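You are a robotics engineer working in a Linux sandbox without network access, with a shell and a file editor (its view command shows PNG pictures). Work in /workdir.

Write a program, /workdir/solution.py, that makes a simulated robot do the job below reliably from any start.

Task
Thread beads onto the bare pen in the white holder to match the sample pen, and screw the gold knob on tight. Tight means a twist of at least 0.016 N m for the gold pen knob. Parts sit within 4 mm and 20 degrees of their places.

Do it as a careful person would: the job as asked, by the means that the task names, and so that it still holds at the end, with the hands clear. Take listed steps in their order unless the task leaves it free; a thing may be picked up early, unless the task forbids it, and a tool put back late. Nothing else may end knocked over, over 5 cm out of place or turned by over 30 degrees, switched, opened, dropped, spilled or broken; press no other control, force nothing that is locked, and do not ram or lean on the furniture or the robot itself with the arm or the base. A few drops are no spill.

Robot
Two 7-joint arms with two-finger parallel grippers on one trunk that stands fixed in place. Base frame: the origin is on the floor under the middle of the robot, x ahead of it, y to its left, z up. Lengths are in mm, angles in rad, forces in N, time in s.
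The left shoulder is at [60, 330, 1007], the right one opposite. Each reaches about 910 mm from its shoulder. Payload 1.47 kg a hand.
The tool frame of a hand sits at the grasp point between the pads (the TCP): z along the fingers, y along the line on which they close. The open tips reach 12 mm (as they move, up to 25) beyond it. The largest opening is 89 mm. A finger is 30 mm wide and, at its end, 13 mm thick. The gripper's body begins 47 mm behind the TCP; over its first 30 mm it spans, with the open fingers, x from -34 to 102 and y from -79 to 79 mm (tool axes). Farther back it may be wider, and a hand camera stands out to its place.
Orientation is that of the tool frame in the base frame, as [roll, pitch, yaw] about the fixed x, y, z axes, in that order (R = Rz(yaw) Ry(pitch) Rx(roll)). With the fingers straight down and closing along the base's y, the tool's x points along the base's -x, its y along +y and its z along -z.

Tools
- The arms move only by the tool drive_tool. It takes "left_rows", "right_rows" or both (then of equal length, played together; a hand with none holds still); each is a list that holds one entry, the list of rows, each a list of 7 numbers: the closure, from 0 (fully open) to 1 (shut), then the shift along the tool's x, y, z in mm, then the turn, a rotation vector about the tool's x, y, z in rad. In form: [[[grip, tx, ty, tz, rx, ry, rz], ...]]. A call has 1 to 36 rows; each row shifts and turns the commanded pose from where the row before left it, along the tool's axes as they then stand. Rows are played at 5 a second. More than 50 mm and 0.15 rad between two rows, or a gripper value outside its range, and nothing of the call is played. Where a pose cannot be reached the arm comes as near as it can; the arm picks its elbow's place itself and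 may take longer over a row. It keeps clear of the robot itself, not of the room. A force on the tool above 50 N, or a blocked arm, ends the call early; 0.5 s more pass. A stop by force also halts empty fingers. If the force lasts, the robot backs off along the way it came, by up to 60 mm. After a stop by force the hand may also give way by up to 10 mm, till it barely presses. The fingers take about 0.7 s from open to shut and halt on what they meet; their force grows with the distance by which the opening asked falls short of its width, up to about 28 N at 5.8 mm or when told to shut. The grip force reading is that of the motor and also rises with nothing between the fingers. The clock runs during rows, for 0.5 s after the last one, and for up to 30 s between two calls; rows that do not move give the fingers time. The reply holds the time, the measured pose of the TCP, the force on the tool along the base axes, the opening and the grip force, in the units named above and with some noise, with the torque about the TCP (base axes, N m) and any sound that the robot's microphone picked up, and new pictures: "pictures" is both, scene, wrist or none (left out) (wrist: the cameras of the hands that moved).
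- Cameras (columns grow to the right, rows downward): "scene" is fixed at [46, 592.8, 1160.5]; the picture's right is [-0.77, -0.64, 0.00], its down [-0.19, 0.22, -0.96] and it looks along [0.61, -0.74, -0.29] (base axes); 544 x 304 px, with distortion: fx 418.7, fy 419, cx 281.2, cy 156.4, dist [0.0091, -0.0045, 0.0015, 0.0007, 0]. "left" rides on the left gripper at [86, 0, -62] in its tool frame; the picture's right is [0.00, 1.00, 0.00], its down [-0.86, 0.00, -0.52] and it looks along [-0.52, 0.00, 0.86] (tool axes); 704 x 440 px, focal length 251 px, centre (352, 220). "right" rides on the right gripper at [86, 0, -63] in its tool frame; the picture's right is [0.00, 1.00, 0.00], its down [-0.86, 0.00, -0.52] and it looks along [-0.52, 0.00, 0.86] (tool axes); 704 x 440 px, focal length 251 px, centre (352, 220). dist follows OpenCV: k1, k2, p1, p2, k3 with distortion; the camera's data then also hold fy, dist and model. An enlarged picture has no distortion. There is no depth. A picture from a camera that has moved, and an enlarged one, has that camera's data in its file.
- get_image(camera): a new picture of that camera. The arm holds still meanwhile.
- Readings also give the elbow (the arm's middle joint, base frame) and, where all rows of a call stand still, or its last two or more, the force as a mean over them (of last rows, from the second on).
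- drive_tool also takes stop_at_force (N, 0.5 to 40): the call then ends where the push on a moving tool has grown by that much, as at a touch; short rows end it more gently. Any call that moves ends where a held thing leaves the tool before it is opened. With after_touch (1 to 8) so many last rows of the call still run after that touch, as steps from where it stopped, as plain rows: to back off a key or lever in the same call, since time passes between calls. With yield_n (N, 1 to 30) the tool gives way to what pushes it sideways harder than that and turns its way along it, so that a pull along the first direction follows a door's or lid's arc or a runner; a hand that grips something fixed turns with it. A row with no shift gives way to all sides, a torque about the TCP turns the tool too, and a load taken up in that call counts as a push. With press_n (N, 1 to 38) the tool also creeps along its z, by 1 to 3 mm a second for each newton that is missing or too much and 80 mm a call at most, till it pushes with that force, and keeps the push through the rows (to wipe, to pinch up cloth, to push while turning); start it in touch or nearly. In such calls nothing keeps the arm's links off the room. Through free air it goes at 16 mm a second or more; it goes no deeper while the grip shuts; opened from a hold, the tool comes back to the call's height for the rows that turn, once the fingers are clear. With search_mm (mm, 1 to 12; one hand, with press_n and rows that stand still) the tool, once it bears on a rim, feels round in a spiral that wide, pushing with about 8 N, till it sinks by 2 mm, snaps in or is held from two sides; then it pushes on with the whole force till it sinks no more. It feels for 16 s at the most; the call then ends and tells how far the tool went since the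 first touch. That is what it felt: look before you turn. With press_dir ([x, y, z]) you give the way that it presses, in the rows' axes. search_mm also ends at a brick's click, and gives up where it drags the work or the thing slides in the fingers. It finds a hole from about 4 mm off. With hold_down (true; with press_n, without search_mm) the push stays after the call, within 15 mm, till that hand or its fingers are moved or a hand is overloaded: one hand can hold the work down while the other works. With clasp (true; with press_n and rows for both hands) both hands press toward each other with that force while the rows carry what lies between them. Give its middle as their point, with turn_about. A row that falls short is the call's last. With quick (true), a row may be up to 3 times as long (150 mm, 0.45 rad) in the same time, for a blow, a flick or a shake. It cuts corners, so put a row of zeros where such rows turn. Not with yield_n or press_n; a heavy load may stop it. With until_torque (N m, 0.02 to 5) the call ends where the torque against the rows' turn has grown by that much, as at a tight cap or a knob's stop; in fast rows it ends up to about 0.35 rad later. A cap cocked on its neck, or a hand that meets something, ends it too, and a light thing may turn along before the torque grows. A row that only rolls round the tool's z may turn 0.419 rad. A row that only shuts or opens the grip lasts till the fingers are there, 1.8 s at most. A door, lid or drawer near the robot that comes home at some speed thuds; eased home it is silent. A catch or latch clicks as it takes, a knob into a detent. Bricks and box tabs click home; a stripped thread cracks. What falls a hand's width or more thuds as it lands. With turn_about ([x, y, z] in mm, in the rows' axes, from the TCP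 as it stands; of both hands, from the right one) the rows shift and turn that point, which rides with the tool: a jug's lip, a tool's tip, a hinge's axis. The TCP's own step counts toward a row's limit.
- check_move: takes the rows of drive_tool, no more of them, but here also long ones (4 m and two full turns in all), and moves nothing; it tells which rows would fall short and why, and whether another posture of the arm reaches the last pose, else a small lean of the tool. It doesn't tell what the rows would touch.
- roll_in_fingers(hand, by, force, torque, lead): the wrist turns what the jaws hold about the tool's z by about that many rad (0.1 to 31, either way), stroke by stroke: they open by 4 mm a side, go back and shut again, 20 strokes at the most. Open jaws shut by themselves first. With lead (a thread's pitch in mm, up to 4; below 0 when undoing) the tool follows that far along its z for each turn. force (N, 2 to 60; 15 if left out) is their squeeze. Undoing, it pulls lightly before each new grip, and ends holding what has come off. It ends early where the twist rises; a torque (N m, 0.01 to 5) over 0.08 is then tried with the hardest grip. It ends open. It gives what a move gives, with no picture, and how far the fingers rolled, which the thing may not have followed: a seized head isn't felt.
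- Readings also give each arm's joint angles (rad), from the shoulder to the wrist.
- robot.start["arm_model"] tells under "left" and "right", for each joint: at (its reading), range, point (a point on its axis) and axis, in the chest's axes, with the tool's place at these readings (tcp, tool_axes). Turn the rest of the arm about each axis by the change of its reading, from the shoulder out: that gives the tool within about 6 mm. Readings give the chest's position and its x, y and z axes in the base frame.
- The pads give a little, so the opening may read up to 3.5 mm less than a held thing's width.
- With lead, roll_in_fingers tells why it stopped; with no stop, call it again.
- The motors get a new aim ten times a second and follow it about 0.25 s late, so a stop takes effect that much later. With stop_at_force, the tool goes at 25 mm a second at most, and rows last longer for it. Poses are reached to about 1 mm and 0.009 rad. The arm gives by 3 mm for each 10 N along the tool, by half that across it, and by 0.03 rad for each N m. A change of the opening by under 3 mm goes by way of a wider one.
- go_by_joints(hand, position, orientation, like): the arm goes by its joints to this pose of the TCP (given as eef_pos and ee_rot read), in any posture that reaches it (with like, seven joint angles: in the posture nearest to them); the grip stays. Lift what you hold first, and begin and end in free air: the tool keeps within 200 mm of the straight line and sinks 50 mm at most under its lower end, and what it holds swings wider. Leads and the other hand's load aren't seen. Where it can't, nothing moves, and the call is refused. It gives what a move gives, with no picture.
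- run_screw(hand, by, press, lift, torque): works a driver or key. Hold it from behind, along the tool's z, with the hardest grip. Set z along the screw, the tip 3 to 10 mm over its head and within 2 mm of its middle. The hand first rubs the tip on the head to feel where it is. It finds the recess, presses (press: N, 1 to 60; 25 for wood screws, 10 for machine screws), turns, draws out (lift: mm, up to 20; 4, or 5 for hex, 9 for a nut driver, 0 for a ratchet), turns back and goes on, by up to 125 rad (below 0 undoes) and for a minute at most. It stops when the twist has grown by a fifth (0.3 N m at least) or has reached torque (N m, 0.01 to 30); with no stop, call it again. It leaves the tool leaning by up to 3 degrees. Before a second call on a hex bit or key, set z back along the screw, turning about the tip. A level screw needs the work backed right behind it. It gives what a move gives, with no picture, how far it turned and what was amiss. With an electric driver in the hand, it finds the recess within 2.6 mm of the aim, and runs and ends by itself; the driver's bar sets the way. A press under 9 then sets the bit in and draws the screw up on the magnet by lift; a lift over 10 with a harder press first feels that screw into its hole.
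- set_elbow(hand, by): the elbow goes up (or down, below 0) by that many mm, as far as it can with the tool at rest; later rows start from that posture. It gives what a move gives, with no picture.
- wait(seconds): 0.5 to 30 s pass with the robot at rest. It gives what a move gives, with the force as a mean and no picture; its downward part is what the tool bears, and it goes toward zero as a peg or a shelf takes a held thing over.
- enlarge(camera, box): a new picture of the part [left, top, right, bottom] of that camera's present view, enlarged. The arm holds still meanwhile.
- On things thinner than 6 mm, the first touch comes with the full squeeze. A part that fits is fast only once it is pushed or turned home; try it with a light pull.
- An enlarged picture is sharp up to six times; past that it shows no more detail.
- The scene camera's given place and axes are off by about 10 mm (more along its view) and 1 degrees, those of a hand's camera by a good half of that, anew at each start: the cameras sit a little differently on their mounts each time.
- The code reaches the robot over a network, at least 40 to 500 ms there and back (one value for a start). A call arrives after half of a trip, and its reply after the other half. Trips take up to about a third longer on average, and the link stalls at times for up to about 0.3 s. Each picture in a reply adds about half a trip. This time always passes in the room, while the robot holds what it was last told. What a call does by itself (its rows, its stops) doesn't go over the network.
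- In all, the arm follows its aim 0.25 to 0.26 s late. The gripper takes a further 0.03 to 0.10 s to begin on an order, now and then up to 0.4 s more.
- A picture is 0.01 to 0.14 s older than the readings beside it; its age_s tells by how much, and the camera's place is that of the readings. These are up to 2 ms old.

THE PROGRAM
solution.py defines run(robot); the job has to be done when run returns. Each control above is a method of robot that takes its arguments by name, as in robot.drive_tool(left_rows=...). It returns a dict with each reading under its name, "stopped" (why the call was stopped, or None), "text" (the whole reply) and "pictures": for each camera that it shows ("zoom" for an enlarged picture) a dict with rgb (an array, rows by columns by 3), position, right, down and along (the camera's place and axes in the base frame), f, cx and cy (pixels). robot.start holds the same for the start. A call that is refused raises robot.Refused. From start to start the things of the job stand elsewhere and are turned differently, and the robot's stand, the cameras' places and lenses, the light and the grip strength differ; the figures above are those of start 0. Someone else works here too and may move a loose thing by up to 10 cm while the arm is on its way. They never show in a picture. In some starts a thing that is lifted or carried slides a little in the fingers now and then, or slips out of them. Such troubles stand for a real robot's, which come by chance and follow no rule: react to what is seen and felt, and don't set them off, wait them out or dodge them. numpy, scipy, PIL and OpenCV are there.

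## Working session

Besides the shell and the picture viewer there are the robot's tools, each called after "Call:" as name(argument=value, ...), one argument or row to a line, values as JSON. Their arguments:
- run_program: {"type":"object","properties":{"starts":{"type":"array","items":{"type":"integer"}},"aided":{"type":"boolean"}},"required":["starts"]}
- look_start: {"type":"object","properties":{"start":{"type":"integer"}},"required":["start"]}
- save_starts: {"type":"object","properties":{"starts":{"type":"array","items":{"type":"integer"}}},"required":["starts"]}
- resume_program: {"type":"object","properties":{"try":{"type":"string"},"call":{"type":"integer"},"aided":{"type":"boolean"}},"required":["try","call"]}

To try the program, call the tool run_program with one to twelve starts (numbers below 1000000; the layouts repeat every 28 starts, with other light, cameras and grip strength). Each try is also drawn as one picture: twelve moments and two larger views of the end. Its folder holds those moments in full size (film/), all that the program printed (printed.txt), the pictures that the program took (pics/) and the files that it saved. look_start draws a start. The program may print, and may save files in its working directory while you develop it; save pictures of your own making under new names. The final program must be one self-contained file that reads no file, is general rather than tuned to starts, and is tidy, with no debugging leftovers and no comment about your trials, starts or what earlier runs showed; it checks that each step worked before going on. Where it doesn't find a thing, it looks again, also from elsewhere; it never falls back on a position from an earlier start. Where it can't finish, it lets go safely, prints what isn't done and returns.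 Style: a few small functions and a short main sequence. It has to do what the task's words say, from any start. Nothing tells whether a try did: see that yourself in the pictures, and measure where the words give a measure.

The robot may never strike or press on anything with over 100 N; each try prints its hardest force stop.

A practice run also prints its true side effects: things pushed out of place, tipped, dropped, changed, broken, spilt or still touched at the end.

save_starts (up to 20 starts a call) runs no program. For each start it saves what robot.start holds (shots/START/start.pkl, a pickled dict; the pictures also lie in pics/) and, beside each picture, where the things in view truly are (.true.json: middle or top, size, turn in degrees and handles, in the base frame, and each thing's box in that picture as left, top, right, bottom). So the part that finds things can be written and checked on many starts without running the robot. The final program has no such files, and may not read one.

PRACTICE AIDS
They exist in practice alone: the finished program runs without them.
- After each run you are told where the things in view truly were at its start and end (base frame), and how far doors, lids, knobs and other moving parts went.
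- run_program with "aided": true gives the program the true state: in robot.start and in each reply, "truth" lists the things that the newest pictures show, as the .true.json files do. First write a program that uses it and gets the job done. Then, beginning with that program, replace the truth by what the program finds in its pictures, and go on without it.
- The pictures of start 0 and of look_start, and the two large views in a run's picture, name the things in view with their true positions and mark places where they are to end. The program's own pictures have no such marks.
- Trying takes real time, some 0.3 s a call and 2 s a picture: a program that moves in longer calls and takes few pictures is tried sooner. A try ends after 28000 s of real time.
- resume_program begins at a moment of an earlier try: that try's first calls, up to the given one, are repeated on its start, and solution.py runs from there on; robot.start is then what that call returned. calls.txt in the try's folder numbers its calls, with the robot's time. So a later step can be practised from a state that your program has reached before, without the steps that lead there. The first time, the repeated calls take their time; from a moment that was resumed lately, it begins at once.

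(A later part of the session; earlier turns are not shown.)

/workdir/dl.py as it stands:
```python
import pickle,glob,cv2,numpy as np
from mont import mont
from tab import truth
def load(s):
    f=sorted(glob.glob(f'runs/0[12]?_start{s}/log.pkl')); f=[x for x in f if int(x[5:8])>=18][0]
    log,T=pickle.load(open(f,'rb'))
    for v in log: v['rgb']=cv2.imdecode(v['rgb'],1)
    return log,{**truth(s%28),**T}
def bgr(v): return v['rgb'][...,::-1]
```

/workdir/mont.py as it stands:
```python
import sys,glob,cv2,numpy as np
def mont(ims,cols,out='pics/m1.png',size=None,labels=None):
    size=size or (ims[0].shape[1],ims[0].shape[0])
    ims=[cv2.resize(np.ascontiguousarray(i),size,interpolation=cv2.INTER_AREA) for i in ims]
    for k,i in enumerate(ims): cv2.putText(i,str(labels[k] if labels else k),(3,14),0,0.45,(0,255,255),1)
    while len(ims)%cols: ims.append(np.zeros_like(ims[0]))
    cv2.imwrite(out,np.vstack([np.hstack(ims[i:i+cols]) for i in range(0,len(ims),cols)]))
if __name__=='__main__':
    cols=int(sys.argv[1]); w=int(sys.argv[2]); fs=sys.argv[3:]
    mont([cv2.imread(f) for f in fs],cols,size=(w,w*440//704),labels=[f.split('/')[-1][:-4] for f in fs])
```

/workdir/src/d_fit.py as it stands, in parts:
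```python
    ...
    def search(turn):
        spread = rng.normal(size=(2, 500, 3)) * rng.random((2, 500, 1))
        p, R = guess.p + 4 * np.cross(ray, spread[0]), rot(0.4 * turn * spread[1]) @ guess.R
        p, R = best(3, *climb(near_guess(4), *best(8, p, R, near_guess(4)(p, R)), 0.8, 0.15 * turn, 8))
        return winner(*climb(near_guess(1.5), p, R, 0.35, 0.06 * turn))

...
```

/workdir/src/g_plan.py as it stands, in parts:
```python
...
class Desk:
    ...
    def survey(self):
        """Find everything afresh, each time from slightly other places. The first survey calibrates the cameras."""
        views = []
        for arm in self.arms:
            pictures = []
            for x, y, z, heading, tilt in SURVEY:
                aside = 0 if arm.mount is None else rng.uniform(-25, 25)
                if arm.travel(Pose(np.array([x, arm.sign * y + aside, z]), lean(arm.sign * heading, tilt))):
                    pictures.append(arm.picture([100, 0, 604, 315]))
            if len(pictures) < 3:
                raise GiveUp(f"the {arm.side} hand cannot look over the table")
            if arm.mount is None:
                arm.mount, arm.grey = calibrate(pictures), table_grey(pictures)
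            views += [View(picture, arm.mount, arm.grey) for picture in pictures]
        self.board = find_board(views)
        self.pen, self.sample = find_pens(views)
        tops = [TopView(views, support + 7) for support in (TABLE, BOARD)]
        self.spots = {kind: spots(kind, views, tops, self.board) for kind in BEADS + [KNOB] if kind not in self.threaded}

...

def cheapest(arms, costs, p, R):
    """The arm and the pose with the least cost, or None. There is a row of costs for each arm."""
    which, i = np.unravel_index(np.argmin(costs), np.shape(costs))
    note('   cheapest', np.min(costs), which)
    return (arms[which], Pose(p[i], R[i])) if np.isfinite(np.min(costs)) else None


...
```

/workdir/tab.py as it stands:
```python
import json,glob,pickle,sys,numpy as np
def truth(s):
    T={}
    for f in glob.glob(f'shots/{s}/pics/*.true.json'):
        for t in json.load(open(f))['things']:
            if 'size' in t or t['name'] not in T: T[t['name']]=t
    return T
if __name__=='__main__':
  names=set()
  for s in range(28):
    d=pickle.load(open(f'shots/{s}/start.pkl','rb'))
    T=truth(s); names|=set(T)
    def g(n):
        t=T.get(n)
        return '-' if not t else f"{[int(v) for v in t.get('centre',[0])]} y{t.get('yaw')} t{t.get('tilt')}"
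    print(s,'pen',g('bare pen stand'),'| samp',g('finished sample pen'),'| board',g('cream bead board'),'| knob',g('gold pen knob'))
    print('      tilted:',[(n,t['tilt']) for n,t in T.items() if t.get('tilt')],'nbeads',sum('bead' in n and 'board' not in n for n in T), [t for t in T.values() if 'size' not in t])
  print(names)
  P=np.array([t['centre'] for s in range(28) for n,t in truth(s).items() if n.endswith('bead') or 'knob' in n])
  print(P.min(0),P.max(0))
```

```bash
cd /workdir; cat src/a_geo.py src/b_shapes.py src/c_view.py src/d_fit.py; cat rl.py
```

```text
"""Thread beads onto the bare pen in the order of the sample pen and screw the gold knob on."""
from dataclasses import dataclass, field
from itertools import combinations, groupby, islice, product

import cv2
import numpy as np
from scipy.spatial.transform import Rotation

TABLE, BOARD = 750.0, 758.0             # heights of the table and of the bead board on it
AREA = np.array([[380, -450], [920, 450]])  # the part of the table that is searched
UP = np.array([0.0, 0.0, 1.0])
rng = np.random.default_rng(0)


class GiveUp(Exception):
    """The job cannot be carried on."""


# ---------------------------------------------------------------- geometry

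def length(v):
    return np.linalg.norm(v, axis=-1)


def unit(v):
    return v / (length(v)[..., None] + 1e-12)


def rot(vector):
    return Rotation.from_rotvec(vector).as_matrix()


def rotvec(matrix):
    return Rotation.from_matrix(matrix).as_rotvec()


def angle_between(a, b):
    return length(rotvec(a @ b.T))


def turn_onto(a, b):
    """The smallest rotation that takes direction a to direction b."""
    across = np.cross(a, b)
    return rot(unit(across) * np.arctan2(length(across), a @ b))


def grid(*axes):
    """All combinations of the values on the axes, one in each row."""
    return np.stack(np.meshgrid(*axes, indexing="ij"), -1).reshape(-1, len(axes)).astype(float)


def lean(heading, tilt):
    """Hand pointing down, its camera toward the heading and its fingers leaning that way (degrees)."""
    heading, tilt = (np.radians(angle)[..., None] for angle in (heading, tilt))
    return rot(heading * UP) @ rot(tilt * [0, -1, 0]) @ np.diag([1.0, -1, -1])


@dataclass
class Pose:
    p: np.ndarray
    R: np.ndarray = field(default_factory=lambda: np.eye(3))

    @property
    def axis(self):
        return self.R[:, 2]

    def __matmul__(self, other):
        return Pose(self.p + self.R @ other.p, self.R @ other.R)

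    def inverse(self):
        return Pose(-self.R.T @ self.p, self.R.T)

    def shifted(self, by):
        return Pose(self.p + by, self.R)

    def at(self, height):
        return self.p + height * self.axis


def box_distance(points, low, high):
    return length(np.maximum(np.maximum(low - points, points - high), 0))


# ---------------------------------------------------------------- the things of the job

class Shape:
    """A mesh swept round z. The profile runs from the bottom to the top as (radius, z, follows the outline)."""

    def __init__(self, profile, outline=(1.0,) * 36, step=2.0, hollow=True):
        profile, outline = np.array(profile, float), np.array(outline)
        nodes = np.vstack([np.linspace(a, b, int(abs(b[1] - a[1]) / step) + 1, endpoint=False)
                           for a, b in zip(profile, profile[1:])] + [profile[-1]])
        ring = np.exp(2j * np.pi * np.arange(len(outline)) / len(outline))
        flat = nodes[:, :1] * (1 + nodes[:, 2:] * (outline - 1)) * ring
        corner = np.dstack([flat.real, flat.imag, nodes[:, 1:2] + 0 * outline])
        beside = np.roll(corner, -1, 1)
        normal = unit(np.cross(beside[:-1] - corner[1:], beside[1:] - corner[:-1]))
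        pairs = [(corner[1:-1], corner[:-1]), (beside[1:-1], corner[1:]),
                 (normal[:-1], normal), (normal[1:], np.roll(normal, 1, 1))]
        start, end, n1, n2 = (np.vstack([part.reshape(-1, 3) for part in pair]) for pair in pairs)
        bend = (n1 * n2).sum(1)
        convex = (bend < 0.9999) & ((np.cross(n1, n2) * (end - start)).sum(1) < 0)
        hole = hollow & (length(start[:, :2]) < 3.5) & (length(end[:, :2]) < 3.5)
        n1[hole] = n2[hole] = np.sign(start[hole, 2:]) * UP
        convex[hole] = bend[hole] < 0.8
        self.ends = np.stack([start, end], 1)[convex]
        self.sides = n1[convex], n2[convex]
        self.crease = bend[convex] < 0.8
        self.points = corner.reshape(-1, 3)
        self.height = np.ptp(profile[:, 1])
        self.radius = abs(flat).max()


def bead(rim, outline=(1.0,) * 36):
    """A bead with a countersunk hole; rim lists (radius, z) of its upper half from the waist to the top."""
    top = rim[-1][1]
    upper = [(r, z, 1) for r, z in rim] + [(3.4, top, 0), (2.3, top - 1.3, 0), (0.1, top - 1.3, 0)]
    return Shape([(r, -z, s) for r, z, s in upper[::-1] if z] + upper, outline)


def barrel(waist, end, top):
    """A bead whose side is an arc of an ellipse."""
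    return bead([(np.sqrt(waist ** 2 + (end ** 2 - waist ** 2) * k ** 2), k * top) for k in np.linspace(0, 1, 6)])


def polygon(sides, rounding):
    angle = (np.arange(48) * 2 * np.pi / 48 + np.pi / sides) % (2 * np.pi / sides) - np.pi / sides
    return np.minimum(1 / np.cos(angle), rounding)


@dataclass(eq=False)
class Kind:
    name: str
    shape: Shape
    colour: tuple       # log of red, green and blue against the grey of the table
    width: float        # between the pads
    grips: int = 36     # evenly spread directions from its x axis along which the pads can close on it
    first: float = 0.0  # angle of the first of them (degrees)


CUBE = bead([(6.4, 5.7), (5.7, 6.5)], polygon(4, 1.32))
BALL = barrel(8.4, 5.2, 7)
BEADS = [
    Kind("blue hexagon bead", bead([(7.9, 5), (7.5, 5.5)], polygon(6, 1.13)), (-0.87, -0.37, 0.04), 16, 6),
    Kind("white round bead", barrel(7.4, 4.5, 6), (0.15, 0.11, 0.04), 14),
    Kind("purple flower bead", bead([(11.2, 3.7), (10.2, 4.5)], [1, .98, .92, .83, .77, .83, .92, .98] * 6),
         (-0.37, -0.74, -0.09), 19.5, 6, 30),
    Kind("green cube bead", CUBE, (-0.83, -0.17, -0.5), 13, 4),
    Kind("red barrel bead", barrel(7.3, 6.5, 6.5), (-0.03, -1.19, -1.18), 14),
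    Kind("yellow star bead", bead([(11.6, 4), (10.9, 4.5)], [1, .92, .82, .71, .64, .71, .82, .92] * 5),
         (0.25, 0.04, -1.19), 20.5, 10),
    Kind("pink round bead", BALL, (0.13, -0.48, -0.25), 16),
    Kind("black round bead", BALL, (-1.27, -1.31, -1.32), 16),
    Kind("orange cube bead", CUBE, (0.08, -0.55, -1.33), 13, 4),
]
KNOB = Kind("gold knob", Shape([(0.1, -7.3, 0), (2.3, -7.3, 0), (3.4, -8.5, 0), (5.8, -8.5, 0), (8, -5, 0),
                                (8, 3.9, 0), (4.5, 8.5, 0), (0.1, 8.5, 0)]), (0.11, -0.09, -0.62), 16)

# A pen's frame lies under the middle of its holder.
COLLAR_Z, TIP_Z = 83.5, 172.0           # where the first bead rests and where the rod ends
ROD_END = Shape([(1.4, -12, 0), (1.4, -1, 0), (0.7, 0, 0), (0.1, 0, 0)], hollow=False)
PAST_ROD = Shape([(1.4, 2, 0), (1.4, 10, 0)], hollow=False)
HOLDER = [(30, 0, 1), (34.3, 0, 1), (34.3, 22.7, 1), (20.2, 22.7, 0), (20.2, 44, 0), (6.3, 44, 0), (6.3, 80, 0),
          (5.8, 80, 0), (5.8, COLLAR_Z, 0)]
BARE_PEN, FULL_PEN = (Shape(HOLDER + [(r, COLLAR_Z, 0), (r, top, 0), (r / 2, top + r / 2, 0)], polygon(4, 1.42)[::2], 6, False)
                      for r, top in ((1.4, TIP_Z - 1), (8, TIP_Z + 6)))
BOARD_HALF = np.array([100, 175])


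def off_board(board, points, rim=0):
    """How far outside the board's outline, less a rim, the points lie."""
    return box_distance(((points - board.p) @ board.R)[..., :2], rim - BOARD_HALF, BOARD_HALF - rim)


def pen_balls(pen, filled=TIP_Z + 10):
    """Balls (x, y, z, radius) that cover a pen with beads up to a height, and its holder with the thumb screw."""
    balls = np.vstack([grid(*[np.linspace(-31, 31, 7)] * 2, [19], [6]), [0, 0, 30, 24],
                       grid([-26, 26], [0], [33], [7]), grid([0], [-26, 26], [33], [7]),
                       grid([0], [0], range(50, 84, 6), [7]), grid([0], [0], np.arange(92, filled, 7), [12]),
                       grid([0], [0], np.arange(TIP_Z - 2, filled, -5), [3])])
    return np.c_[pen.p + balls[:, :3] @ pen.R.T, balls[:, 3]]


# ---------------------------------------------------------------- pictures

class Camera:
    """The camera of a picture, corrected by its mount's shift, turn and zoom."""

    def __init__(self, picture, mount):
        axes = np.array([picture["right"], picture["down"], picture["along"]]).T
        self.eye = np.array(picture["position"]) + axes @ mount[:3]
        self.axes = axes @ rot(mount[3:6] / 250)
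        self.f = picture["f"] * (1 + mount[6] / 250)
        self.centre = np.array([picture["cx"], picture["cy"]]) - 0.5

    def pixels(self, points):
        local = (points - self.eye) @ self.axes
        return self.centre + self.f * local[..., :2] / np.maximum(local[..., 2:], 1)

    def rays(self, pixels):
        return np.c_[(pixels - self.centre) / self.f, np.ones(len(pixels))] @ self.axes.T


class View(Camera):
    """A picture as the log of its colours against the grey of the table."""

    def __init__(self, picture, mount=np.zeros(7), grey=np.zeros(3)):
        super().__init__(picture, mount)
        self.light = np.log(cv2.GaussianBlur(picture["rgb"].astype(np.float32), (0, 0), 0.7) + 6) - np.float32(grey)
        self.edge_maps = {}

    def edges(self, blur):
        if blur not in self.edge_maps:
            self.edge_maps[blur] = cv2.GaussianBlur(edge_field(self.light), (0, 0), blur)
        return self.edge_maps[blur]


def tint(light):
    return light - light.mean(-1, keepdims=True)


def likeness(light, colour):
    """From 0 to 1: how much each pixel looks like the colour. Its brightness counts little."""
    seen, wanted = tint(light), tint(np.float32(colour))
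    strength = np.clip(seen @ wanted / (wanted @ wanted), 0.75, 1.25)[..., None]
    off_tint = length(seen - strength * wanted) / (0.05 + 0.07 * length(wanted))
    off_brightness = (light.mean(-1) - np.float32(np.mean(colour))) / (0.55 + 2 * length(wanted))
    return np.exp(-0.5 * (off_tint ** 2 + off_brightness ** 2))


def edge_field(light):
    """Strength (0 to 1) and direction of the edges, as a vector at twice the edge's angle."""
    layers = np.dstack([light.mean(2), 2 * tint(light)])
    dx, dy = (cv2.Sobel(layers, -1, *order, scale=1 / 8) for order in ((1, 0), (0, 1)))
    xx, yy, xy = ((a * b).sum(2) for a, b in ((dx, dx), (dy, dy), (dx, dy)))
    strength = np.sqrt(xx + yy) + 1e-6
    return np.dstack([yy - xx, -2 * xy]) / (strength * (strength + 0.06))[..., None]


def table_grey(pictures):
    """The commonest colour in the pictures."""
    light = np.vstack([View(picture).light[::4, ::4].reshape(-1, 3) for picture in pictures])
    grey = np.median(light, 0)
    for _ in range(8):
        grey = np.average(light, 0, np.exp(-(length(tint(light - grey)) / 0.08) ** 2))
    return grey


def sample(image, pixels, outside=0.0):
    """The image's values at any array of pixel positions."""
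    flat = pixels.reshape(-1, 2)
    table = np.resize(flat.astype(np.float32), (len(flat) // 512 + 1, 512, 2))
    values = cv2.remap(image, table, None, cv2.INTER_LINEAR, borderValue=(outside,) * 4)
    return values.reshape(-1, *image.shape[2:])[:len(flat)].reshape(*pixels.shape[:-1], *image.shape[2:])


def table_points(step, height):
    x, y = (np.arange(low, high, step) for low, high in AREA.T)
    return grid(x, y, [height]).reshape(len(x), len(y), 3)


def matched_pixels(views):
    """For each pair of views, the pixels at which both show the same speck of the table."""
    sift, found = cv2.SIFT_create(1500, contrastThreshold=0.015), []
    plane = table_points(0.7, BOARD)
    for view in views:
        grey = sample(np.exp(view.light.mean(2)) - 6, view.pixels(plane))
        keys, marks = sift.detectAndCompute(np.uint8(np.clip(grey, 0, 255)), None)
        found.append((plane[0, 0] + 0.7 * np.array([[k.pt[1], k.pt[0], 0] for k in keys]), marks))
    matches = []
    for (i, (p, a)), (j, (q, b)) in combinations(enumerate(found), 2):
        good = [(p[m.queryIdx], q[m.trainIdx]) for m, n in cv2.BFMatcher().knnMatch(a, b, k=2)
                if m.distance < 0.7 * n.distance and length(p[m.queryIdx] - q[m.trainIdx]) < 45]
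        if good:
            good = rng.permutation(good)[:150]
            matches.append((i, j, views[i].pixels(good[:, 0]), views[j].pixels(good[:, 1])))
    return matches


def calibrate(pictures):
    """The camera's mount for which the lines of sight of matched specks meet."""
    matches = matched_pixels([View(picture) for picture in pictures])

    def misses(mount):
        views = [Camera(picture, mount) for picture in pictures]
        eye, base, a, b = (np.vstack(column) for column in zip(*[
            (views[i].eye + 0 * u[:, :1], views[j].eye - views[i].eye + 0 * u[:, :1],
             unit(views[i].rays(u)), unit(views[j].rays(v))) for i, j, u, v in matches]))
        across = np.cross(a, b)
        specks = eye + a * ((np.cross(base, b) * across).sum(1) / length(across) ** 2)[:, None]
        spread = np.hypot(length(np.cross(base, a)), length(np.cross(base, b)))
        return np.r_[350 * (across * base).sum(1) / spread, 0.15 * (specks[:, 2] - BOARD)]

    mount = np.zeros(7)
    for scale in (5, 3, 2, 1, 0.5, 0.3, 0.2, 0.2):
        miss = misses(mount)
        slope = np.array([misses(mount + 1e-3 * step) - miss for step in np.eye(7)]).T / 1e-3
        weight = 1 / (1 + (miss / scale) ** 2)
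        mount = mount - np.linalg.solve(slope.T @ (slope * weight[:, None]) + 1e-3 * np.eye(7), slope.T @ (weight * miss))
    return mount

# ---------------------------------------------------------------- fitting shapes to pictures

def edge_score(shape, view, p, R, blur):
    """For many poses at once: the length (mm) of the shape's visible edges that the picture bears out."""
    sight = np.einsum("nij,ni->nj", R, view.eye - p)
    front, back = (sight @ side.T > (side * shape.ends[:, 0]).sum(1) for side in shape.sides)
    pose, edge = np.nonzero((front != back) | (front & shape.crease))
    pixels = view.pixels(p[pose, None] + shape.ends[edge] @ R[pose].transpose(0, 2, 1))
    run = (pixels[:, 1] - pixels[:, 0]) @ [1, 1j] + 1e-9
    seen = sample(view.edges(blur), pixels.mean(1)) @ [1, 1j]
    gain = (seen * np.conj(run) / run).real * abs(run)
    return np.bincount(pose, gain, len(p)) * ((p - view.eye) @ view.axes[:, 2]) / view.f


def fit_of(shape, views, blur):
    return lambda p, R: sum(edge_score(shape, view, p, R, blur) for view in views) / len(views)


def climb(score, p, R, shift, turn, rounds=12, brood=24):
    """Improve each of the poses by a random search that narrows to a fifth of the given steps."""
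    for scale in np.geomspace(1, 0.2, rounds):
        steps = scale * rng.normal(size=(len(p), brood, 6)) * (rng.random((len(p), brood, 6)) < 0.6)
        steps[:, 0] = 0
        new_p = (p[:, None] + steps[..., :3] * shift).reshape(-1, 3)
        new_R = rot((steps[..., 3:] * turn).reshape(-1, 3)) @ np.repeat(R, brood, 0)
        values = score(new_p, new_R).reshape(-1, brood)
        chosen = values.argmax(1) + brood * np.arange(len(p))
        p, R = new_p[chosen], new_R[chosen]
    return p, R, values.max(1)


def best(count, p, R, values):
    order = np.argsort(-values)[:count]
    return p[order], R[order]


def winner(p, R, values):
    return Pose(p[values.argmax()], R[values.argmax()]), values.max()


def spun(count):
    return rot(rng.uniform(0, 2 * np.pi, (count, 1)) * UP)


def locate(kind, view, place):
    """The pose of a part that lies about this place, however it is turned; None if it is not there."""
    coarse, middle, fine = (fit_of(kind.shape, [view], blur) for blur in (4, 2, 1))
    turns = np.r_[spun(200), Rotation.random(600, rng).as_matrix()]
    p = place + rng.uniform(-3.5, 3.5, (len(turns), 3)) * [1, 1, 0]
    p, R = best(2, *climb(coarse, *best(10, p, turns, coarse(p, turns)), [1.5, 1.5, 0], 0.25, 7))
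    p, R = np.r_[p, p[:1].repeat(len(turns), 0)], np.r_[R, turns]
    p, R = best(4, *climb(middle, *best(14, p, R, middle(p, R)), [0.6, 0.6, 0], 0.2, 7))
    p, R = np.r_[p, p], np.r_[R, R @ rot([np.pi, 0, 0])]
    pose, value = winner(*climb(fine, p, R, [0.4, 0.4, 0], 0.07, 10, 16))
    inside = pose.p + 0.7 * kind.shape.points[::7] @ pose.R.T
    colour = likeness(sample(view.light, view.pixels(inside)), kind.colour).mean()
    vivid = length(tint(np.array(kind.colour))) > 0.2
    note('locate', kind.name, value / kind.shape.radius, colour)
    return pose if value > (3 if vivid else 4.6) * kind.shape.radius and colour > 0.25 else None


def at_rest(kind, sightings, board):
    """The pose of a lying part from (view, pose) pairs: set level, and as high as the lines of sight agree."""
    def joint(shift, R):
        return sum(edge_score(kind.shape, view, pose.p + shift, R, 2) for view, pose in sightings)

    turns = np.array([pose.R for _, pose in sightings])
    R = winner(*climb(joint, np.zeros((len(turns), 3)), turns, 0.2, 0.12))[0].R
    upright = abs(R[2, 2])
    if not 0.26 < upright < 0.94:
        R = turn_onto(R[:, 2], unit(R[:, 2] * (UP if upright > 0.5 else 1 - UP))) @ R
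    supports = np.r_[TABLE, BOARD:BOARD + 30]
    middles = supports[:, None] - (kind.shape.points @ R[2]).min()
    places = np.array([view.eye + (pose.p - view.eye) * (middles - view.eye[2]) / (pose.p - view.eye)[2]
                       for view, pose in sightings])
    usual = TABLE if off_board(board, places[-1, 1], -3 if upright > 0.94 else 4) > 0 else BOARD
    doubt = length(places[0] - places[-1]) + 2 * (supports != usual) + (supports > BOARD)
    return Pose(places[-1, doubt.argmin()], R)


def follow(kind, view, guess):
    """The pose of a held part that is expected near the guess; its axis is changed only on clear evidence."""
    ray = unit(guess.p - view.eye)

    def near_guess(blur):
        fit = fit_of(kind.shape, [view], blur)
        return lambda p, R: fit(p, R) * (1 - 0.01 * length(p - guess.p)) - 2 * ((p - guess.p) @ ray) ** 2

    def search(turn):
        spread = rng.normal(size=(2, 500, 3)) * rng.random((2, 500, 1))
        p, R = guess.p + 4 * np.cross(ray, spread[0]), rot(0.4 * turn * spread[1]) @ guess.R
        p, R = best(3, *climb(near_guess(4), *best(8, p, R, near_guess(4)(p, R)), 0.8, 0.15 * turn, 8))
        return winner(*climb(near_guess(1.5), p, R, 0.35, 0.06 * turn))

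    (level, value), (tilted, more) = search(UP), search(np.ones(3))
    note('follow', kind.name, value / kind.shape.radius, more / value, np.degrees(length(tilted.axis - level.axis)))
    return tilted if more > 1.15 * value and length(tilted.axis - level.axis) > 0.17 else level


def rod_tip(views, pen):
    """The rod's tip where close views from two sides show it, or None."""
    def near_guess(blur):
        end, past = (fit_of(shape, views, blur) for shape in (ROD_END, PAST_ROD))
        return lambda p, R: (end(p, R) - np.maximum(past(p, R), 0)) * (1 - 0.02 * length(p - pen.at(TIP_Z)))

    p = pen.at(TIP_Z) + grid(*[np.arange(-8, 8.1, 0.5)] * 2, [-2, 0, 2])
    R = np.tile(pen.R, (len(p), 1, 1))
    pose, value = winner(*climb(near_guess(1.2), *best(12, p, R, near_guess(2)(p, R)), [0.3, 0.3, 0.8], 0))
    note('rod_tip', value)
    return pose.p if value > 2 else None


def beads_on(pen, view, top):
    """The kinds of the beads on a pen from the bottom up to a height, read as bands of colour on its near side."""
    toward = unit(np.cross(pen.axis, np.cross(view.eye - pen.p, pen.axis)))
    frame = np.array([np.cross(pen.axis, toward), toward, pen.axis])
    strip = grid(np.arange(-4, 4.1), [7], np.arange(COLLAR_Z + 3, top, 0.5)).reshape(9, -1, 3)
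    light = sample(view.light, view.pixels(pen.p + strip @ frame))
    labels = np.argmax([likeness(light, kind.colour).mean(0) for kind in BEADS], 0)
    bands = [k for k, run in groupby(cv2.medianBlur(np.uint8([labels]), 5)[0]) if len(list(run)) >= 7]
    return [BEADS[k] for k, _ in groupby(bands)]

from ev import *
KINDS={k.name:k for k in BEADS+[KNOB]}
def unplain(x):
    if isinstance(x,dict) and 'png' in x:
        rgb=cv2.imdecode(x['png'],1); a=x['axes']
        v=View(dict(rgb=rgb,position=x['eye'],right=a[:,0],down=a[:,1],along=a[:,2],f=x['f'],cx=x['centre'][0]+.5,cy=x['centre'][1]+.5),grey=x['grey']); v.rgb=rgb; v.n=x['n']; return v
    if isinstance(x,tuple) and len(x)==3 and x[0]=='pose': return Pose(x[1],x[2])
    if isinstance(x,str): return KINDS.get(x,x)
    if isinstance(x,list): return [unplain(y) for y in x]
    return x
def entries(run,name):
    for n,a,r,t in pickle.load(open(f'{run}/log.pkl','rb')):
        if n==name: yield unplain(a),unplain(r),t
def vcrop(v,shape,pose,half=14,size=190,g=.55):
    c=v.pixels(pose.p); h=half*v.f/((pose.p-v.eye)@v.axes[:,2]); k=size/(2*h); off=c-h
    im=cv2.warpAffine(np.ascontiguousarray(v.rgb[...,::-1]),np.array([[k,0,(-off[0]+.5)*k-.5],[0,k,(-off[1]+.5)*k-.5]]),(size,size),flags=cv2.INTER_CUBIC)
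    im=np.uint8(255*(im/255)**g)
    if shape is not None: draw(im,shape,v,pose,k,off)
    return im
if __name__=='__main__':
    ims=[];L=[]
    for run in sys.argv[2:]:
        if 'f' in sys.argv[1]:
            for (k,v,g),r,t in entries(run,'follow'): ims.append(vcrop(v,k.shape,r,15,200)); L.append(v.n)
        if 'r' in sys.argv[1]:
            for (vs,pen),r,t in entries(run,'rod_tip'):
                for v in vs: ims.append(vcrop(v,ROD_END,Pose(r if r is not None else pen.at(TIP_Z),pen.R),9,200)); L.append(v.n)
        if 'l' in sys.argv[1]:
            for (k,v,p),r,t in entries(run,'locate'): ims.append(vcrop(v,k.shape if r else None,r or Pose(p),18,200)); L.append(v.n)
    mont(ims,7,labels=L)
```

```bash
cd /workdir; cat > lg.py <<'E'
import sys,re
# compact log: lg.py run [from_call [to_call]] 
run=sys.argv[1]; a=int(sys.argv[2]) if len(sys.argv)>2 else 0; b=int(sys.argv[3]) if len(sys.argv)>3 else 10**6
skip=('cheapest','find_board','spots')
for l in open(f'runs/{run}/debug.txt'):
    m=re.match(r'\[(\d+) (\d+)s\]\s*(.*)',l)
    if not m: print(l.rstrip()); continue
    n=int(m[1]); t=m[3]
    if not a<=n<=b or t.startswith(skip): continue
    t=re.sub(r'stopped stopped in (row \d+) \((\w)\w+ hand\): the (\w+).*?(\[.*)',r'STOP \1 \2 \3 \4',t)
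    t=re.sub(r'(\d\.\d)\d+',r'\1',t) if not t.startswith(('stroke','STOP')) and 'ax[' not in t and 'held' not in t else t
    t=re.sub(r'\s+',' ',t).replace('[ ','[').replace(' ]',']').replace('.0,',',').replace('.0]',']').replace(' bead','').replace('round ','').replace('hexagon ','')
    print(n,t[:170])
E
grep -h -A1 "stopped" runs/022_*/debug.txt | grep -c . ; for s in 21 22 10 4 6; do echo "== $s"; python lg.py 022_start$s | grep -n "" | tail -42 | cut -d: -f2- | grep -E "stroke|STOP|knob|held|width" | tail -22; done
```

```text
217
== 21
290 plan pink 0 cost 8.27 tilt 45.00 hold 4.00 held [-11. 0. 20.34] roll -0.05
297 plan pink 0 cost 8.99 tilt 45.00 hold 4.00 held [-11. 0. 20.34] roll 0.97
301 plan pink 0 cost 9.04 tilt 45.00 hold 4.00 held [-11. 0. 20.34] roll 0.95
304 width left 11 -> 15.8 16.0 [0.8 -2.1 2.1] at [754.5 179.7 786.3]
312 held [-9.31 -0. 20.8] [0.71 0. -0.71] seen [-10.35 -0.74 20.37] [0.7 0.01 -0.71]
324 locate gold knob 7.8 0.9
324 plan gold knob 0 cost 8.26 tilt 45.00 hold 4.00 held [-11. 0. 18.22] roll -0.03
328 locate gold knob 6.7 0.9
328 plan gold knob 0 cost 8.50 tilt 45.00 hold 4.00 held [-11. 0. 18.22] roll 0.04
331 width left 11 -> 15.3 14.4 [-0.7 0.2 -0.2] at [630.8 18.6 787.7]
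339 follow gold knob 5.4 1.0 3.3
339 held [-10.6 -0. 19.36] [0.7 -0. -0.71] seen [-10.78 -0.62 20.3] [0.7 -0.01 -0.71]
341 STOP row 11 l force [-0.4 0.2 1.4] [0. -0.03 -0.01]
341 knob depth 2.6
343 STOP row 7 l force [-0.4 0.4 -1.6] [0.05 0.02 -0.05]
346 strokes 31.41 left 1.40 60.00
351 width left 11 -> 15.3 14.0 [-0.8 -1.6 -0.2] at [813.1 21.5 949.4]
352 STOP row 3 l torque [0.2 -0.1 0.6] [0.02 0.08 0.01]
353 STOP row 14 l torque [0.8 0.8 0.8] [0.01 0.01 0.]
353 stroke 0.36 0.36 False True
== 22
220 plan pink 1 cost 7.41 tilt 45.00 hold 4.00 held [-11. 0. 20.34] roll -0.05
222 STOP row 9 r force [-0.2 -0.1 0.9] [-0.02 -0.03 0.]
224 width right 11 -> 16.2 13.3 [0.7 -0.1 1.3] at [630.9 225.5 779.6]
232 held [-11.92 -0. 20.08] [0.71 -0. -0.7] seen [-11.92 -0.6 19.83] [0.71 -0. -0.7]
244 locate gold knob 8.0 0.9
244 plan gold knob 1 cost 5.18 tilt 30.00 hold 4.79 held [-8. -0. 20.21] roll -0.10
248 locate gold knob 7.8 0.9
248 plan gold knob 1 cost 5.30 tilt 30.00 hold 4.79 held [-8. -0. 20.21] roll -0.13
250 STOP row 8 r force [0.5 -0.2 0.9] [0.01 -0.05 0.]
252 width right 11 -> 15.4 11.1 [0. -0.4 -0.6] at [658.1 -243.8 779.6]
260 follow gold knob 5.8 1.0 1.5
260 held [-8.14 0. 19.67] [0.5 -0. -0.87] seen [-9.18 -0.69 18.63] [0.5 0. -0.87]
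262 STOP row 11 r force [-0.1 -1. -0.2] [0.03 0.04 -0.02]
262 knob depth 3.1
264 STOP row 5 r force [-0.4 -0.6 -1.7] [0. 0. 0.]
267 strokes 26.68 right 1.57 50.00
272 width right 11 -> 15.0 10.2 [-0.1 0. 0.2] at [771.8 -37.3 953.3]
273 stroke 1.58 1.58 True False
276 width right 11 -> 15.3 11.0 [0.4 -0.3 -0.6] at [771.7 -37.2 951.6]
277 STOP row 9 r torque [0.9 -0.9 0.9] [-0.02 -0.01 -0.01]
278 STOP row 14 r torque [-1.5 0.6 0.5] [-0.01 0.05 0.]
278 stroke 2.47 0.90 False True
== 10
267 held [-10.47 -0. 23.35] [0.64 0. -0.76] seen [-10.96 0.58 23.91] [0.65 0.02 -0.76]
279 plan pink 0 cost 7.27 tilt 45.00 hold 4.00 held [-11. -0. 20.34] roll 0.09
283 plan pink 0 cost 7.46 tilt 45.00 hold 4.00 held [-11. -0. 20.34] roll 0.03
286 width left 11 -> 16.1 11.0 [1. 0.8 2.6] at [607.5 258.8 779.7]
294 held [-12.54 0. 19.59] [0.71 -0. -0.7] seen [-13.14 -0.47 20.24] [0.71 -0.01 -0.71]
306 locate gold knob 7.8 0.9
306 plan gold knob 0 cost 7.13 tilt 40.00 hold 4.09 held [-8. 0. 20.91] roll 0.33
310 locate gold knob 5.7 0.9
310 plan gold knob 0 cost 7.34 tilt 40.00 hold 4.09 held [-8. -0. 20.91] roll 0.35
313 width left 11 -> 15.2 8.8 [0.3 0.8 2.1] at [588.5 -93.1 789.2]
321 follow gold knob 6.1 1.0 1.9
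321 held [-9.14 0. 22.02] [0.65 0. -0.76] seen [-8.59 -0.12 23.22] [0.62 -0.05 -0.78]
323 STOP row 8 l force [-1.3 0.5 0.3] [-0.04 0.01 -0.02]
323 knob depth -1.2
325 STOP row 6 l force [-0.2 -0.1 -1.7] [0.04 0.08 -0.01]
328 strokes 28.19 left 1.57 60.00
333 width left 11 -> 15.3 7.7 [0. -0.5 -0.4] at [753.3 23.2 942.3]
334 STOP row 3 l torque [-0.5 0.3 0.1] [-0.03 0. -0.01]
335 STOP row 10 l torque [0.1 0.6 -0.3] [-0.04 0. 0.02]
335 stroke 0.23 0.23 False True
== 4
393 stroke 22.09 2.09 True False
396 width left 11 -> 15.4 11.4 [0.2 -0.2 0.2] at [667.7 3.7 951.6]
397 stroke 24.18 2.09 True False
400 width left 11 -> 15.6 12.3 [1.2 -1. 1.7] at [668.2 2.9 951.4]
401 stroke 26.28 2.10 True False
404 width left 11 -> 15.7 12.0 [0.7 -1.9 0.3] at [668.1 3.4 950.2]
405 stroke 28.37 2.10 True False
408 width left 11 -> 15.5 11.7 [-0.2 -1.9 1.4] at [667.8 4.5 951.7]
409 stroke 30.47 2.10 True False
412 width left 11 -> 15.8 12.3 [1.6 -0.7 0.4] at [668. 4.1 950.7]
413 stroke 32.56 2.10 True False
416 width left 11 -> 15.5 12.0 [-0.2 -0.9 -0.1] at [668.3 4.5 950.]
417 stroke 34.66 2.09 True False
420 width left 11 -> 15.9 12.2 [0.6 0.6 -0.1] at [667.8 3.6 949.9]
421 stroke 35.90 1.25 True False
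424 width left 11 -> 15.3 12.1 [-0.6 0.1 0.7] at [668.2 4.4 949.6]
425 STOP row 9 l torque [0.1 -0.3 2.1] [-0.02 0.01 -0.01]
426 stroke 36.63 0.72 False False
429 width left 11 -> 15.7 11.9 [-0.5 0.8 0.3] at [668. 5. 949.8]
430 STOP row 10 l torque [0.8 0.5 1.7] [-0.03 -0.01 0.]
431 STOP row 7 l torque [-1. 0.3 0.3] [0.02 0.02 -0.02]
431 stroke 37.21 0.58 False True
== 6
323 width left 11 -> 16.0 16.7 [-0.5 0.9 0.1] at [675.3 4.7 952.9]
324 stroke 21.50 1.92 True False
327 width left 11 -> 15.8 16.4 [0.4 -0.3 0.] at [675. 4.4 953.7]
328 stroke 23.42 1.92 True False
331 width left 11 -> 15.7 17.0 [-0.1 -0.7 -0.1] at [674.5 4.6 953.2]
332 stroke 25.34 1.92 True False
335 width left 11 -> 15.4 13.8 [0.6 -0.2 0.3] at [674.9 4.5 953.8]
336 stroke 27.27 1.92 True False
339 width left 11 -> 15.7 16.4 [0. 0.2 0.5] at [674.6 3.7 953.7]
340 stroke 29.19 1.92 True False
343 width left 11 -> 15.6 16.6 [1.3 -0.4 -0.5] at [674.8 4.3 953.3]
344 stroke 31.11 1.92 True False
347 width left 11 -> 15.7 17.0 [0.7 -1.6 0.2] at [674.3 4.1 952.2]
348 stroke 33.03 1.92 True False
351 width left 11 -> 15.1 16.3 [-0.1 -0.6 -0.7] at [674.8 4.3 952.5]
352 stroke 34.95 1.92 True False
355 width left 11 -> 15.1 16.5 [-0.7 -0.8 -0.3] at [675.3 4.4 951.6]
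356 stroke 35.89 0.95 True False
359 width left 11 -> 15.7 16.1 [0.3 -0.4 0.6] at [675.1 5.2 951.4]
360 STOP row 22 l torque [-0.5 0.2 0.5] [0.01 0.01 -0.01]
361 STOP row 3 l torque [-0.9 -0.3 0.6] [0. -0.05 0.02]
361 stroke 37.14 1.24 False True
```

```bash
cd /workdir; grep -h "rod_tip ->" runs/022_*/debug.txt -H | sed 's/runs.022_start//; s/.debug.txt//' | python -c "
import sys,re,collections
d=collections.defaultdict(list)
for l in sys.stdin:
    s=l.split(':')[0]; m=re.search(r'-> \[(.*?)\] TRUE \[(.*?)\] tilt (\d+)',l)
    if m:
        p=[float(x) for x in m[1].split()]; t=[float(x) for x in m[2].split(',')]
        d[s].append('%.1f,%.1f,%.1f'%(p[0]-t[0],p[1]-t[1],p[2]-t[2]-86))
for s in d: print(s,' | '.join(d[s][:9]))
"; grep -h spots runs/022_start7/debug.txt runs/022_start24/debug.txt runs/022_start22/debug.txt | sed 's/.*} //' | uniq; python rl.py fr runs/022_start7
```

```text
0 -1.2,0.0,-1.7 | -1.2,-0.0,-3.5 | -1.1,-0.4,-3.0 | -0.6,-0.5,-2.2 | 0.2,-0.7,-2.4 | -0.7,-0.6,-5.6 | -1.1,-0.1,-2.9
10 18.8,0.9,-5.1 | 18.9,1.1,-5.1 | 14.0,0.5,-6.2 | 14.9,0.6,-3.8 | 14.5,0.6,-4.9 | 14.5,0.5,-4.8 | 14.4,0.6,-4.8 | 14.7,0.8,-4.4 | 14.3,0.3,-5.3
14 0.4,-0.6,-0.6 | 1.4,-0.5,-0.0 | 1.1,-0.1,-0.6 | 1.2,-0.4,0.0 | 1.0,-0.2,0.0 | -2.8,0.7,-5.8 | 0.5,-0.2,-1.5 | 0.6,-0.3,-0.8 | -3.1,-2.0,-5.5
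15 -0.4,1.3,-0.9
20 0.0,0.8,3.3 | -0.7,0.8,0.8
21 1.3,0.6,1.9 | 1.6,0.5,1.5 | 0.1,1.1,-0.7 | 0.3,1.1,-0.8 | 0.3,1.0,-1.0 | 0.3,1.1,-0.5 | 0.1,1.0,-1.2 | 0.2,1.0,-0.1
22 -0.5,-0.6,-1.7 | -0.4,0.1,0.5 | 0.1,0.3,1.5 | -0.4,0.0,0.8 | -0.1,-0.0,1.0 | 0.0,0.0,0.9 | -0.4,0.0,0.7 | 0.1,0.2,1.3
24 -0.6,-1.1,-5.2 | -0.5,-0.9,-4.2 | -0.3,-0.7,-4.7
27 2.8,-17.7,-1.4 | 1.9,-16.1,-1.3 | 1.9,-14.6,-0.8 | 1.9,-14.9,-1.0 | 248.1,276.8,-18.9
4 -1.1,1.0,-2.7 | 0.0,0.5,-1.8 | -1.5,-1.2,-1.0 | -1.3,0.5,-2.5 | -0.6,0.9,-2.5 | 1.3,0.2,-0.9 | 0.7,0.6,-2.2 | 0.5,0.7,-2.0 | 0.3,0.3,-2.0
6 -1.1,-1.2,-0.7 | -0.5,1.0,0.1 | -0.7,-1.4,-0.2 | -0.7,-1.4,-0.2 | -0.9,0.6,-1.4 | -0.7,-1.2,-0.2 | -0.8,-2.0,0.8 | -2.1,-2.2,0.9 | -0.6,-1.7,0.2
7 1.5,-1.4,-2.2 | -1.6,-1.3,-5.9 | -1.2,-1.2,-5.5 | -1.0,-1.5,-5.7 | -1.7,-1.9,-7.1 | -1.3,-1.5,-6.5 | -1.6,-2.0,-6.9 | -1.8,-2.4,-7.6 | -1.4,-1.7,-6.6
[array([-3.28,  1.87, -2.18,  1.7 ,  0.96, -0.88, -0.26]), array([ 2.53,  1.45, 13.77, -0.05, -0.1 , -1.41, -5.99])]
[array([ 1.26,  0.91, -5.94, -2.89, -3.42, -0.6 , -1.17]), array([-0.91, -0.2 , -0.99, -1.47,  0.42, -4.02, -4.29])]
[array([-3.57, -2.41,  8.73, -0.76, -0.02,  0.45,  0.38]), array([ -1.47,  -0.65, -12.65,  -0.87,   0.15,  -0.79,   0.44])]
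```

View /workdir/pics/m1.png

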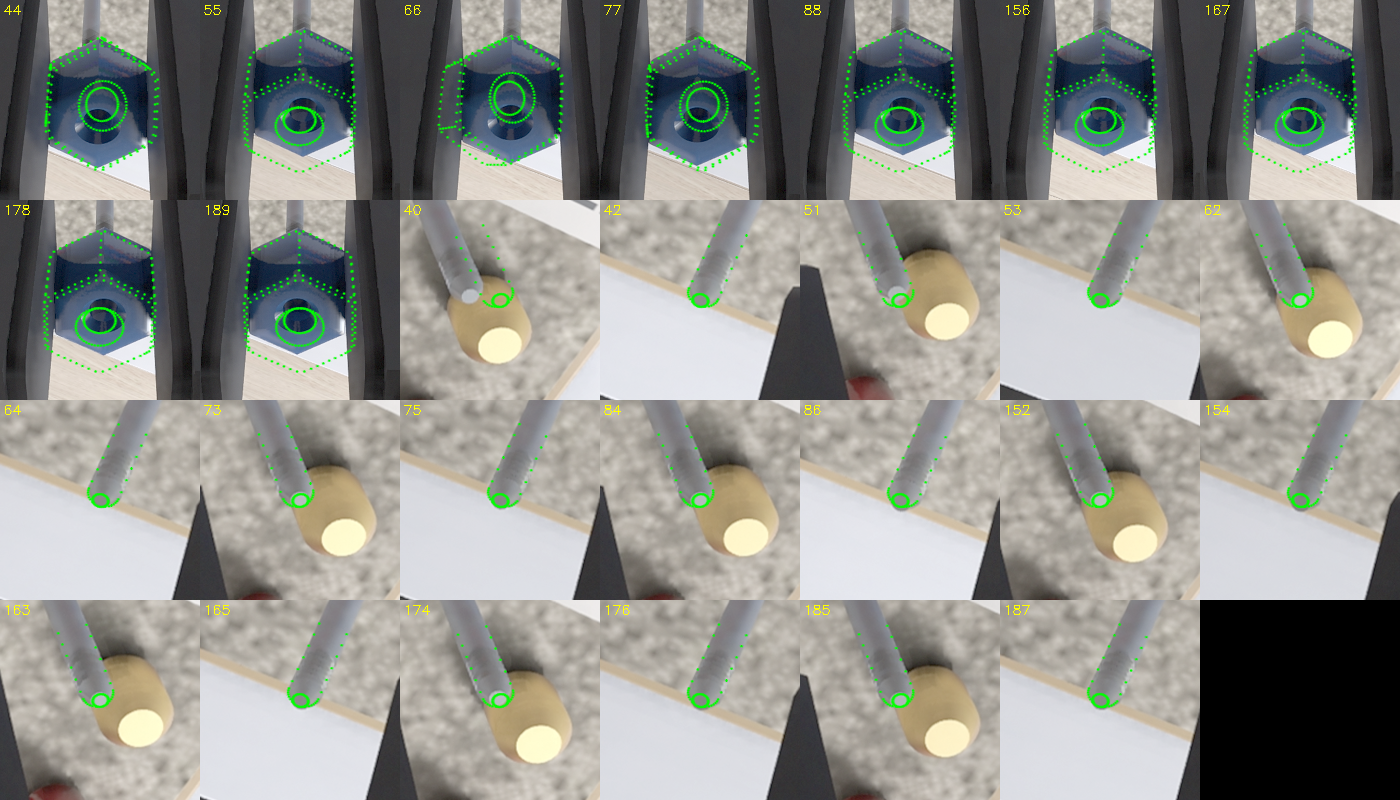

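```bash
cd /workdir; cat > z1.py <<'E'
import re,glob,numpy as np
for f in sorted(glob.glob('runs/02[12]_*/debug.txt')):
    mounts=None; side=None; E={0:[],1:[]}
    for l in open(f):
        if 'spots' in l and mounts is None: mounts=[np.array(eval('['+x+']')) for x in re.findall(r'array\(\[(.*?)\]\)',l)]
        if ' width ' in l: side=int('right' in l)
        m=re.search(r'rod_tip -> \[(.*?)\] TRUE \[(.*?)\] tilt (\d+)',l)
        if m and int(m[3])<3:
            p=[float(x) for x in m[1].split()]; t=[float(x) for x in m[2].split(',')]
            E[side].append(np.array(p)-t-[0,0,86])
    for s in (0,1):
        if E[s] and mounts: print(f[5:17],s,mounts[s],len(E[s]),np.median(E[s],0).round(1))
E
python z1.py; cat ev.py | head -60; cat start0/pics/000_left.json
```

```text
021_start1/d 0 [10.45 -2.33  2.21 -0.9  -1.   -0.91  0.61] 4 [ 1.  -1.3  1.1]
021_start1/d 1 [ 4.08 -3.45 -5.15 -3.98 -3.04  0.28  0.13] 6 [ 0.1 -0.7 -0.1]
021_start12/ 1 [-1.65  3.36  0.06 -0.1  -2.34  2.15 -0.31] 1 [-0.8  0.  -0.4]
021_start3/d 1 [ 6.75 -7.63 -4.05  1.33 -0.68  2.8  -1.04] 2 [-0.5  0.3 -0.9]
022_start0/d 0 [ -0.08   1.88 -10.18   1.17   1.99   2.71  -2.95] 5 [-1.1 -0.4 -2.4]
022_start0/d 1 [ 8.87  1.65 -5.65 -0.57 -1.21 -0.36 -1.7 ] 2 [-1.  -0.3 -4.5]
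022_start14/ 0 [0.9  1.69 0.74 2.93 0.89 1.29 0.19] 9 [ 1.  -0.3 -0.8]
022_start14/ 1 [ 0.55 -3.26 11.56 -0.2   2.55 -2.75 -0.41] 1 [ 0.4 -0.6 -0.6]
022_start15/ 1 [ 1.09  0.12  2.28  0.99 -1.96 -0.05 -0.49] 1 [-0.4  1.3 -0.9]
022_start20/ 1 [ -3.23   0.49 -11.98   0.38  -0.64   1.28   1.7 ] 2 [-0.4  0.8  2.1]
022_start21/ 0 [-3.93  4.6  -7.13 -1.59 -2.9   0.22 -0.09] 6 [ 0.2  1.1 -0.8]
022_start21/ 1 [-2.74  2.57  5.43  1.14 -2.03 -0.68  1.36] 2 [1.4 0.6 1.7]
022_start22/ 1 [ -1.47  -0.65 -12.65  -0.87   0.15  -0.79   0.44] 8 [-0.3  0.   0.8]
022_start24/ 1 [-0.91 -0.2  -0.99 -1.47  0.42 -4.02 -4.29] 3 [-0.5 -0.9 -4.7]
022_start4/d 0 [10.6   2.45  4.67 -1.01 -0.63  0.46 -0.76] 8 [ 0.2  0.6 -2.1]
022_start4/d 1 [-5.48  0.55 -1.09  3.05  0.5  -0.28 -0.44] 1 [-1.5 -1.2 -1. ]
022_start6/d 0 [-4.06  3.2   0.2   1.93  1.43  1.02 -0.45] 5 [-0.7 -1.4 -0.2]
022_start6/d 1 [ 2.74  2.88  9.17  1.46 -2.06 -1.43 -0.28] 4 [-0.8 -0.7  0.5]
022_start7/d 1 [ 2.53  1.45 13.77 -0.05 -0.1  -1.41 -5.99] 9 [-1.4 -1.5 -6.5]
import os; os.environ['OMP_NUM_THREADS']='1'; os.environ['OPENBLAS_NUM_THREADS']='1'
import glob,time,sys
from dl import *
NOTES=[]
def note(*a): NOTES.append(a)
for f in sorted(glob.glob('src/*.py')): exec(compile(open(f).read(),f,'exec'))
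np.set_printoptions(precision=2,suppress=True,linewidth=170); cv2.setNumThreads(1)
def cal(s,log,fresh=False):
    f=f'cache/cal{s}.pkl'; os.makedirs('cache',exist_ok=True)
    if fresh or not os.path.exists(f):
        pickle.dump({side:calibrate([v for v in log if v['tag']=='survey' and v['side']==side]) for side in('left','right')},open(f,'wb'))
    return pickle.load(open(f,'rb'))
def draw(im,shape,view,pose,k=1,off=(0,0),col=(0,255,0)):
    sight=pose.R.T@(view.eye-pose.p)
    front,back=(sight@side.T>(side*shape.ends[:,0]).sum(1) for side in shape.sides)
    px=view.pixels(pose.p+shape.ends[(front!=back)|(front&shape.crease)]@pose.R.T)
    for q in ((px.mean(1)-off+.5)*k-.5): cv2.circle(im,tuple(np.int32(q*16).tolist()),10,col,-1,cv2.LINE_AA,4)
def crop(v,view,shape,pose,half=14,size=190):
    c=view.pixels(pose.p); h=half*view.f/((pose.p-view.eye)@view.axes[:,2]); k=size/(2*h); off=c-h
    im=cv2.warpAffine(np.ascontiguousarray(bgr(v)),np.array([[k,0,(-off[0]+.5)*k-.5],[0,k,(-off[1]+.5)*k-.5]]),(size,size),flags=cv2.INTER_CUBIC)
    im=np.uint8(255*(im/255)**.7); draw(im,shape,view,pose,k,off); return im
S=(0,2,6,10,15,24,33,47,49,55,53,39,41,45,50)
tn=lambda n: n+' bead' if n!='gold knob' else 'gold pen knob'
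def views(s,log,tag='survey'):
    C=cal(s,log); cast={k:table_grey([v for v in log if v['tag']=='survey' and v['side']==k]) for k in C}
    return lambda tag:[View(v,C[v['side']][0],cast[v['side']]) for v in log if v['tag']==tag]
tn=lambda k: k.name if k is not KNOB else 'gold pen knob'
{"position": [288.8, 110.9, 1145.0], "right": [-0.0005, 1.0, 0.0006], "down": [0.856, 0.0001, 0.517], "along": [0.517, 0.0007, -0.856], "f": 251.1, "cx": 352.0, "cy": 220.0, "age_s": 0.142}
```

```bash
cd /workdir; ls runs/022_start7/pics | head -30; ls runs/022_start7/pics | wc -l; cat runs/022_start7/pics/$(ls runs/022_start7/pics | grep json | sed -n 6p); cat dl.py; head -8 runs/022_start7/calls.txt | cut -c1-150
```

```text
000_left.json
000_left.png
000_right.json
000_right.png
000_scene.json
000_scene.png
004_zoom.json
004_zoom.png
006_zoom.json
006_zoom.png
009_zoom.json
009_zoom.png
011_zoom.json
011_zoom.png
014_zoom.json
014_zoom.png
018_zoom.json
018_zoom.png
021_zoom.json
021_zoom.png
023_zoom.json
023_zoom.png
026_zoom.json
026_zoom.png
028_zoom.json
028_zoom.png
032_zoom.json
032_zoom.png
036_zoom.json
036_zoom.png
182
{"position": [708.3, 118.1, 1128.4], "right": [-0.8661, -0.4998, -0.0023], "down": [-0.4907, 0.8496, 0.1934], "along": [-0.0948, 0.1686, -0.9811], "f": 350.8, "cx": 352.0, "cy": 307.3, "age_s": 0.122}import pickle,glob,cv2,numpy as np
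from mont import mont
from tab import truth
def load(s):
    f=sorted(glob.glob(f'runs/0[12]?_start{s}/log.pkl')); f=[x for x in f if int(x[5:8])>=18][0]
    log,T=pickle.load(open(f,'rb'))
    for v in log: v['rgb']=cv2.imdecode(v['rgb'],1)
    return log,{**truth(s%28),**T}
def bgr(v): return v['rgb'][...,::-1]
1 3.7 s go_by_joints
2 8.0 s go_by_joints
3 8.1 s enlarge
4 11.9 s go_by_joints
5 12.0 s enlarge
6 13.9 s go_by_joints
7 14.0 s enlarge
8 17.1 s go_by_joints
```

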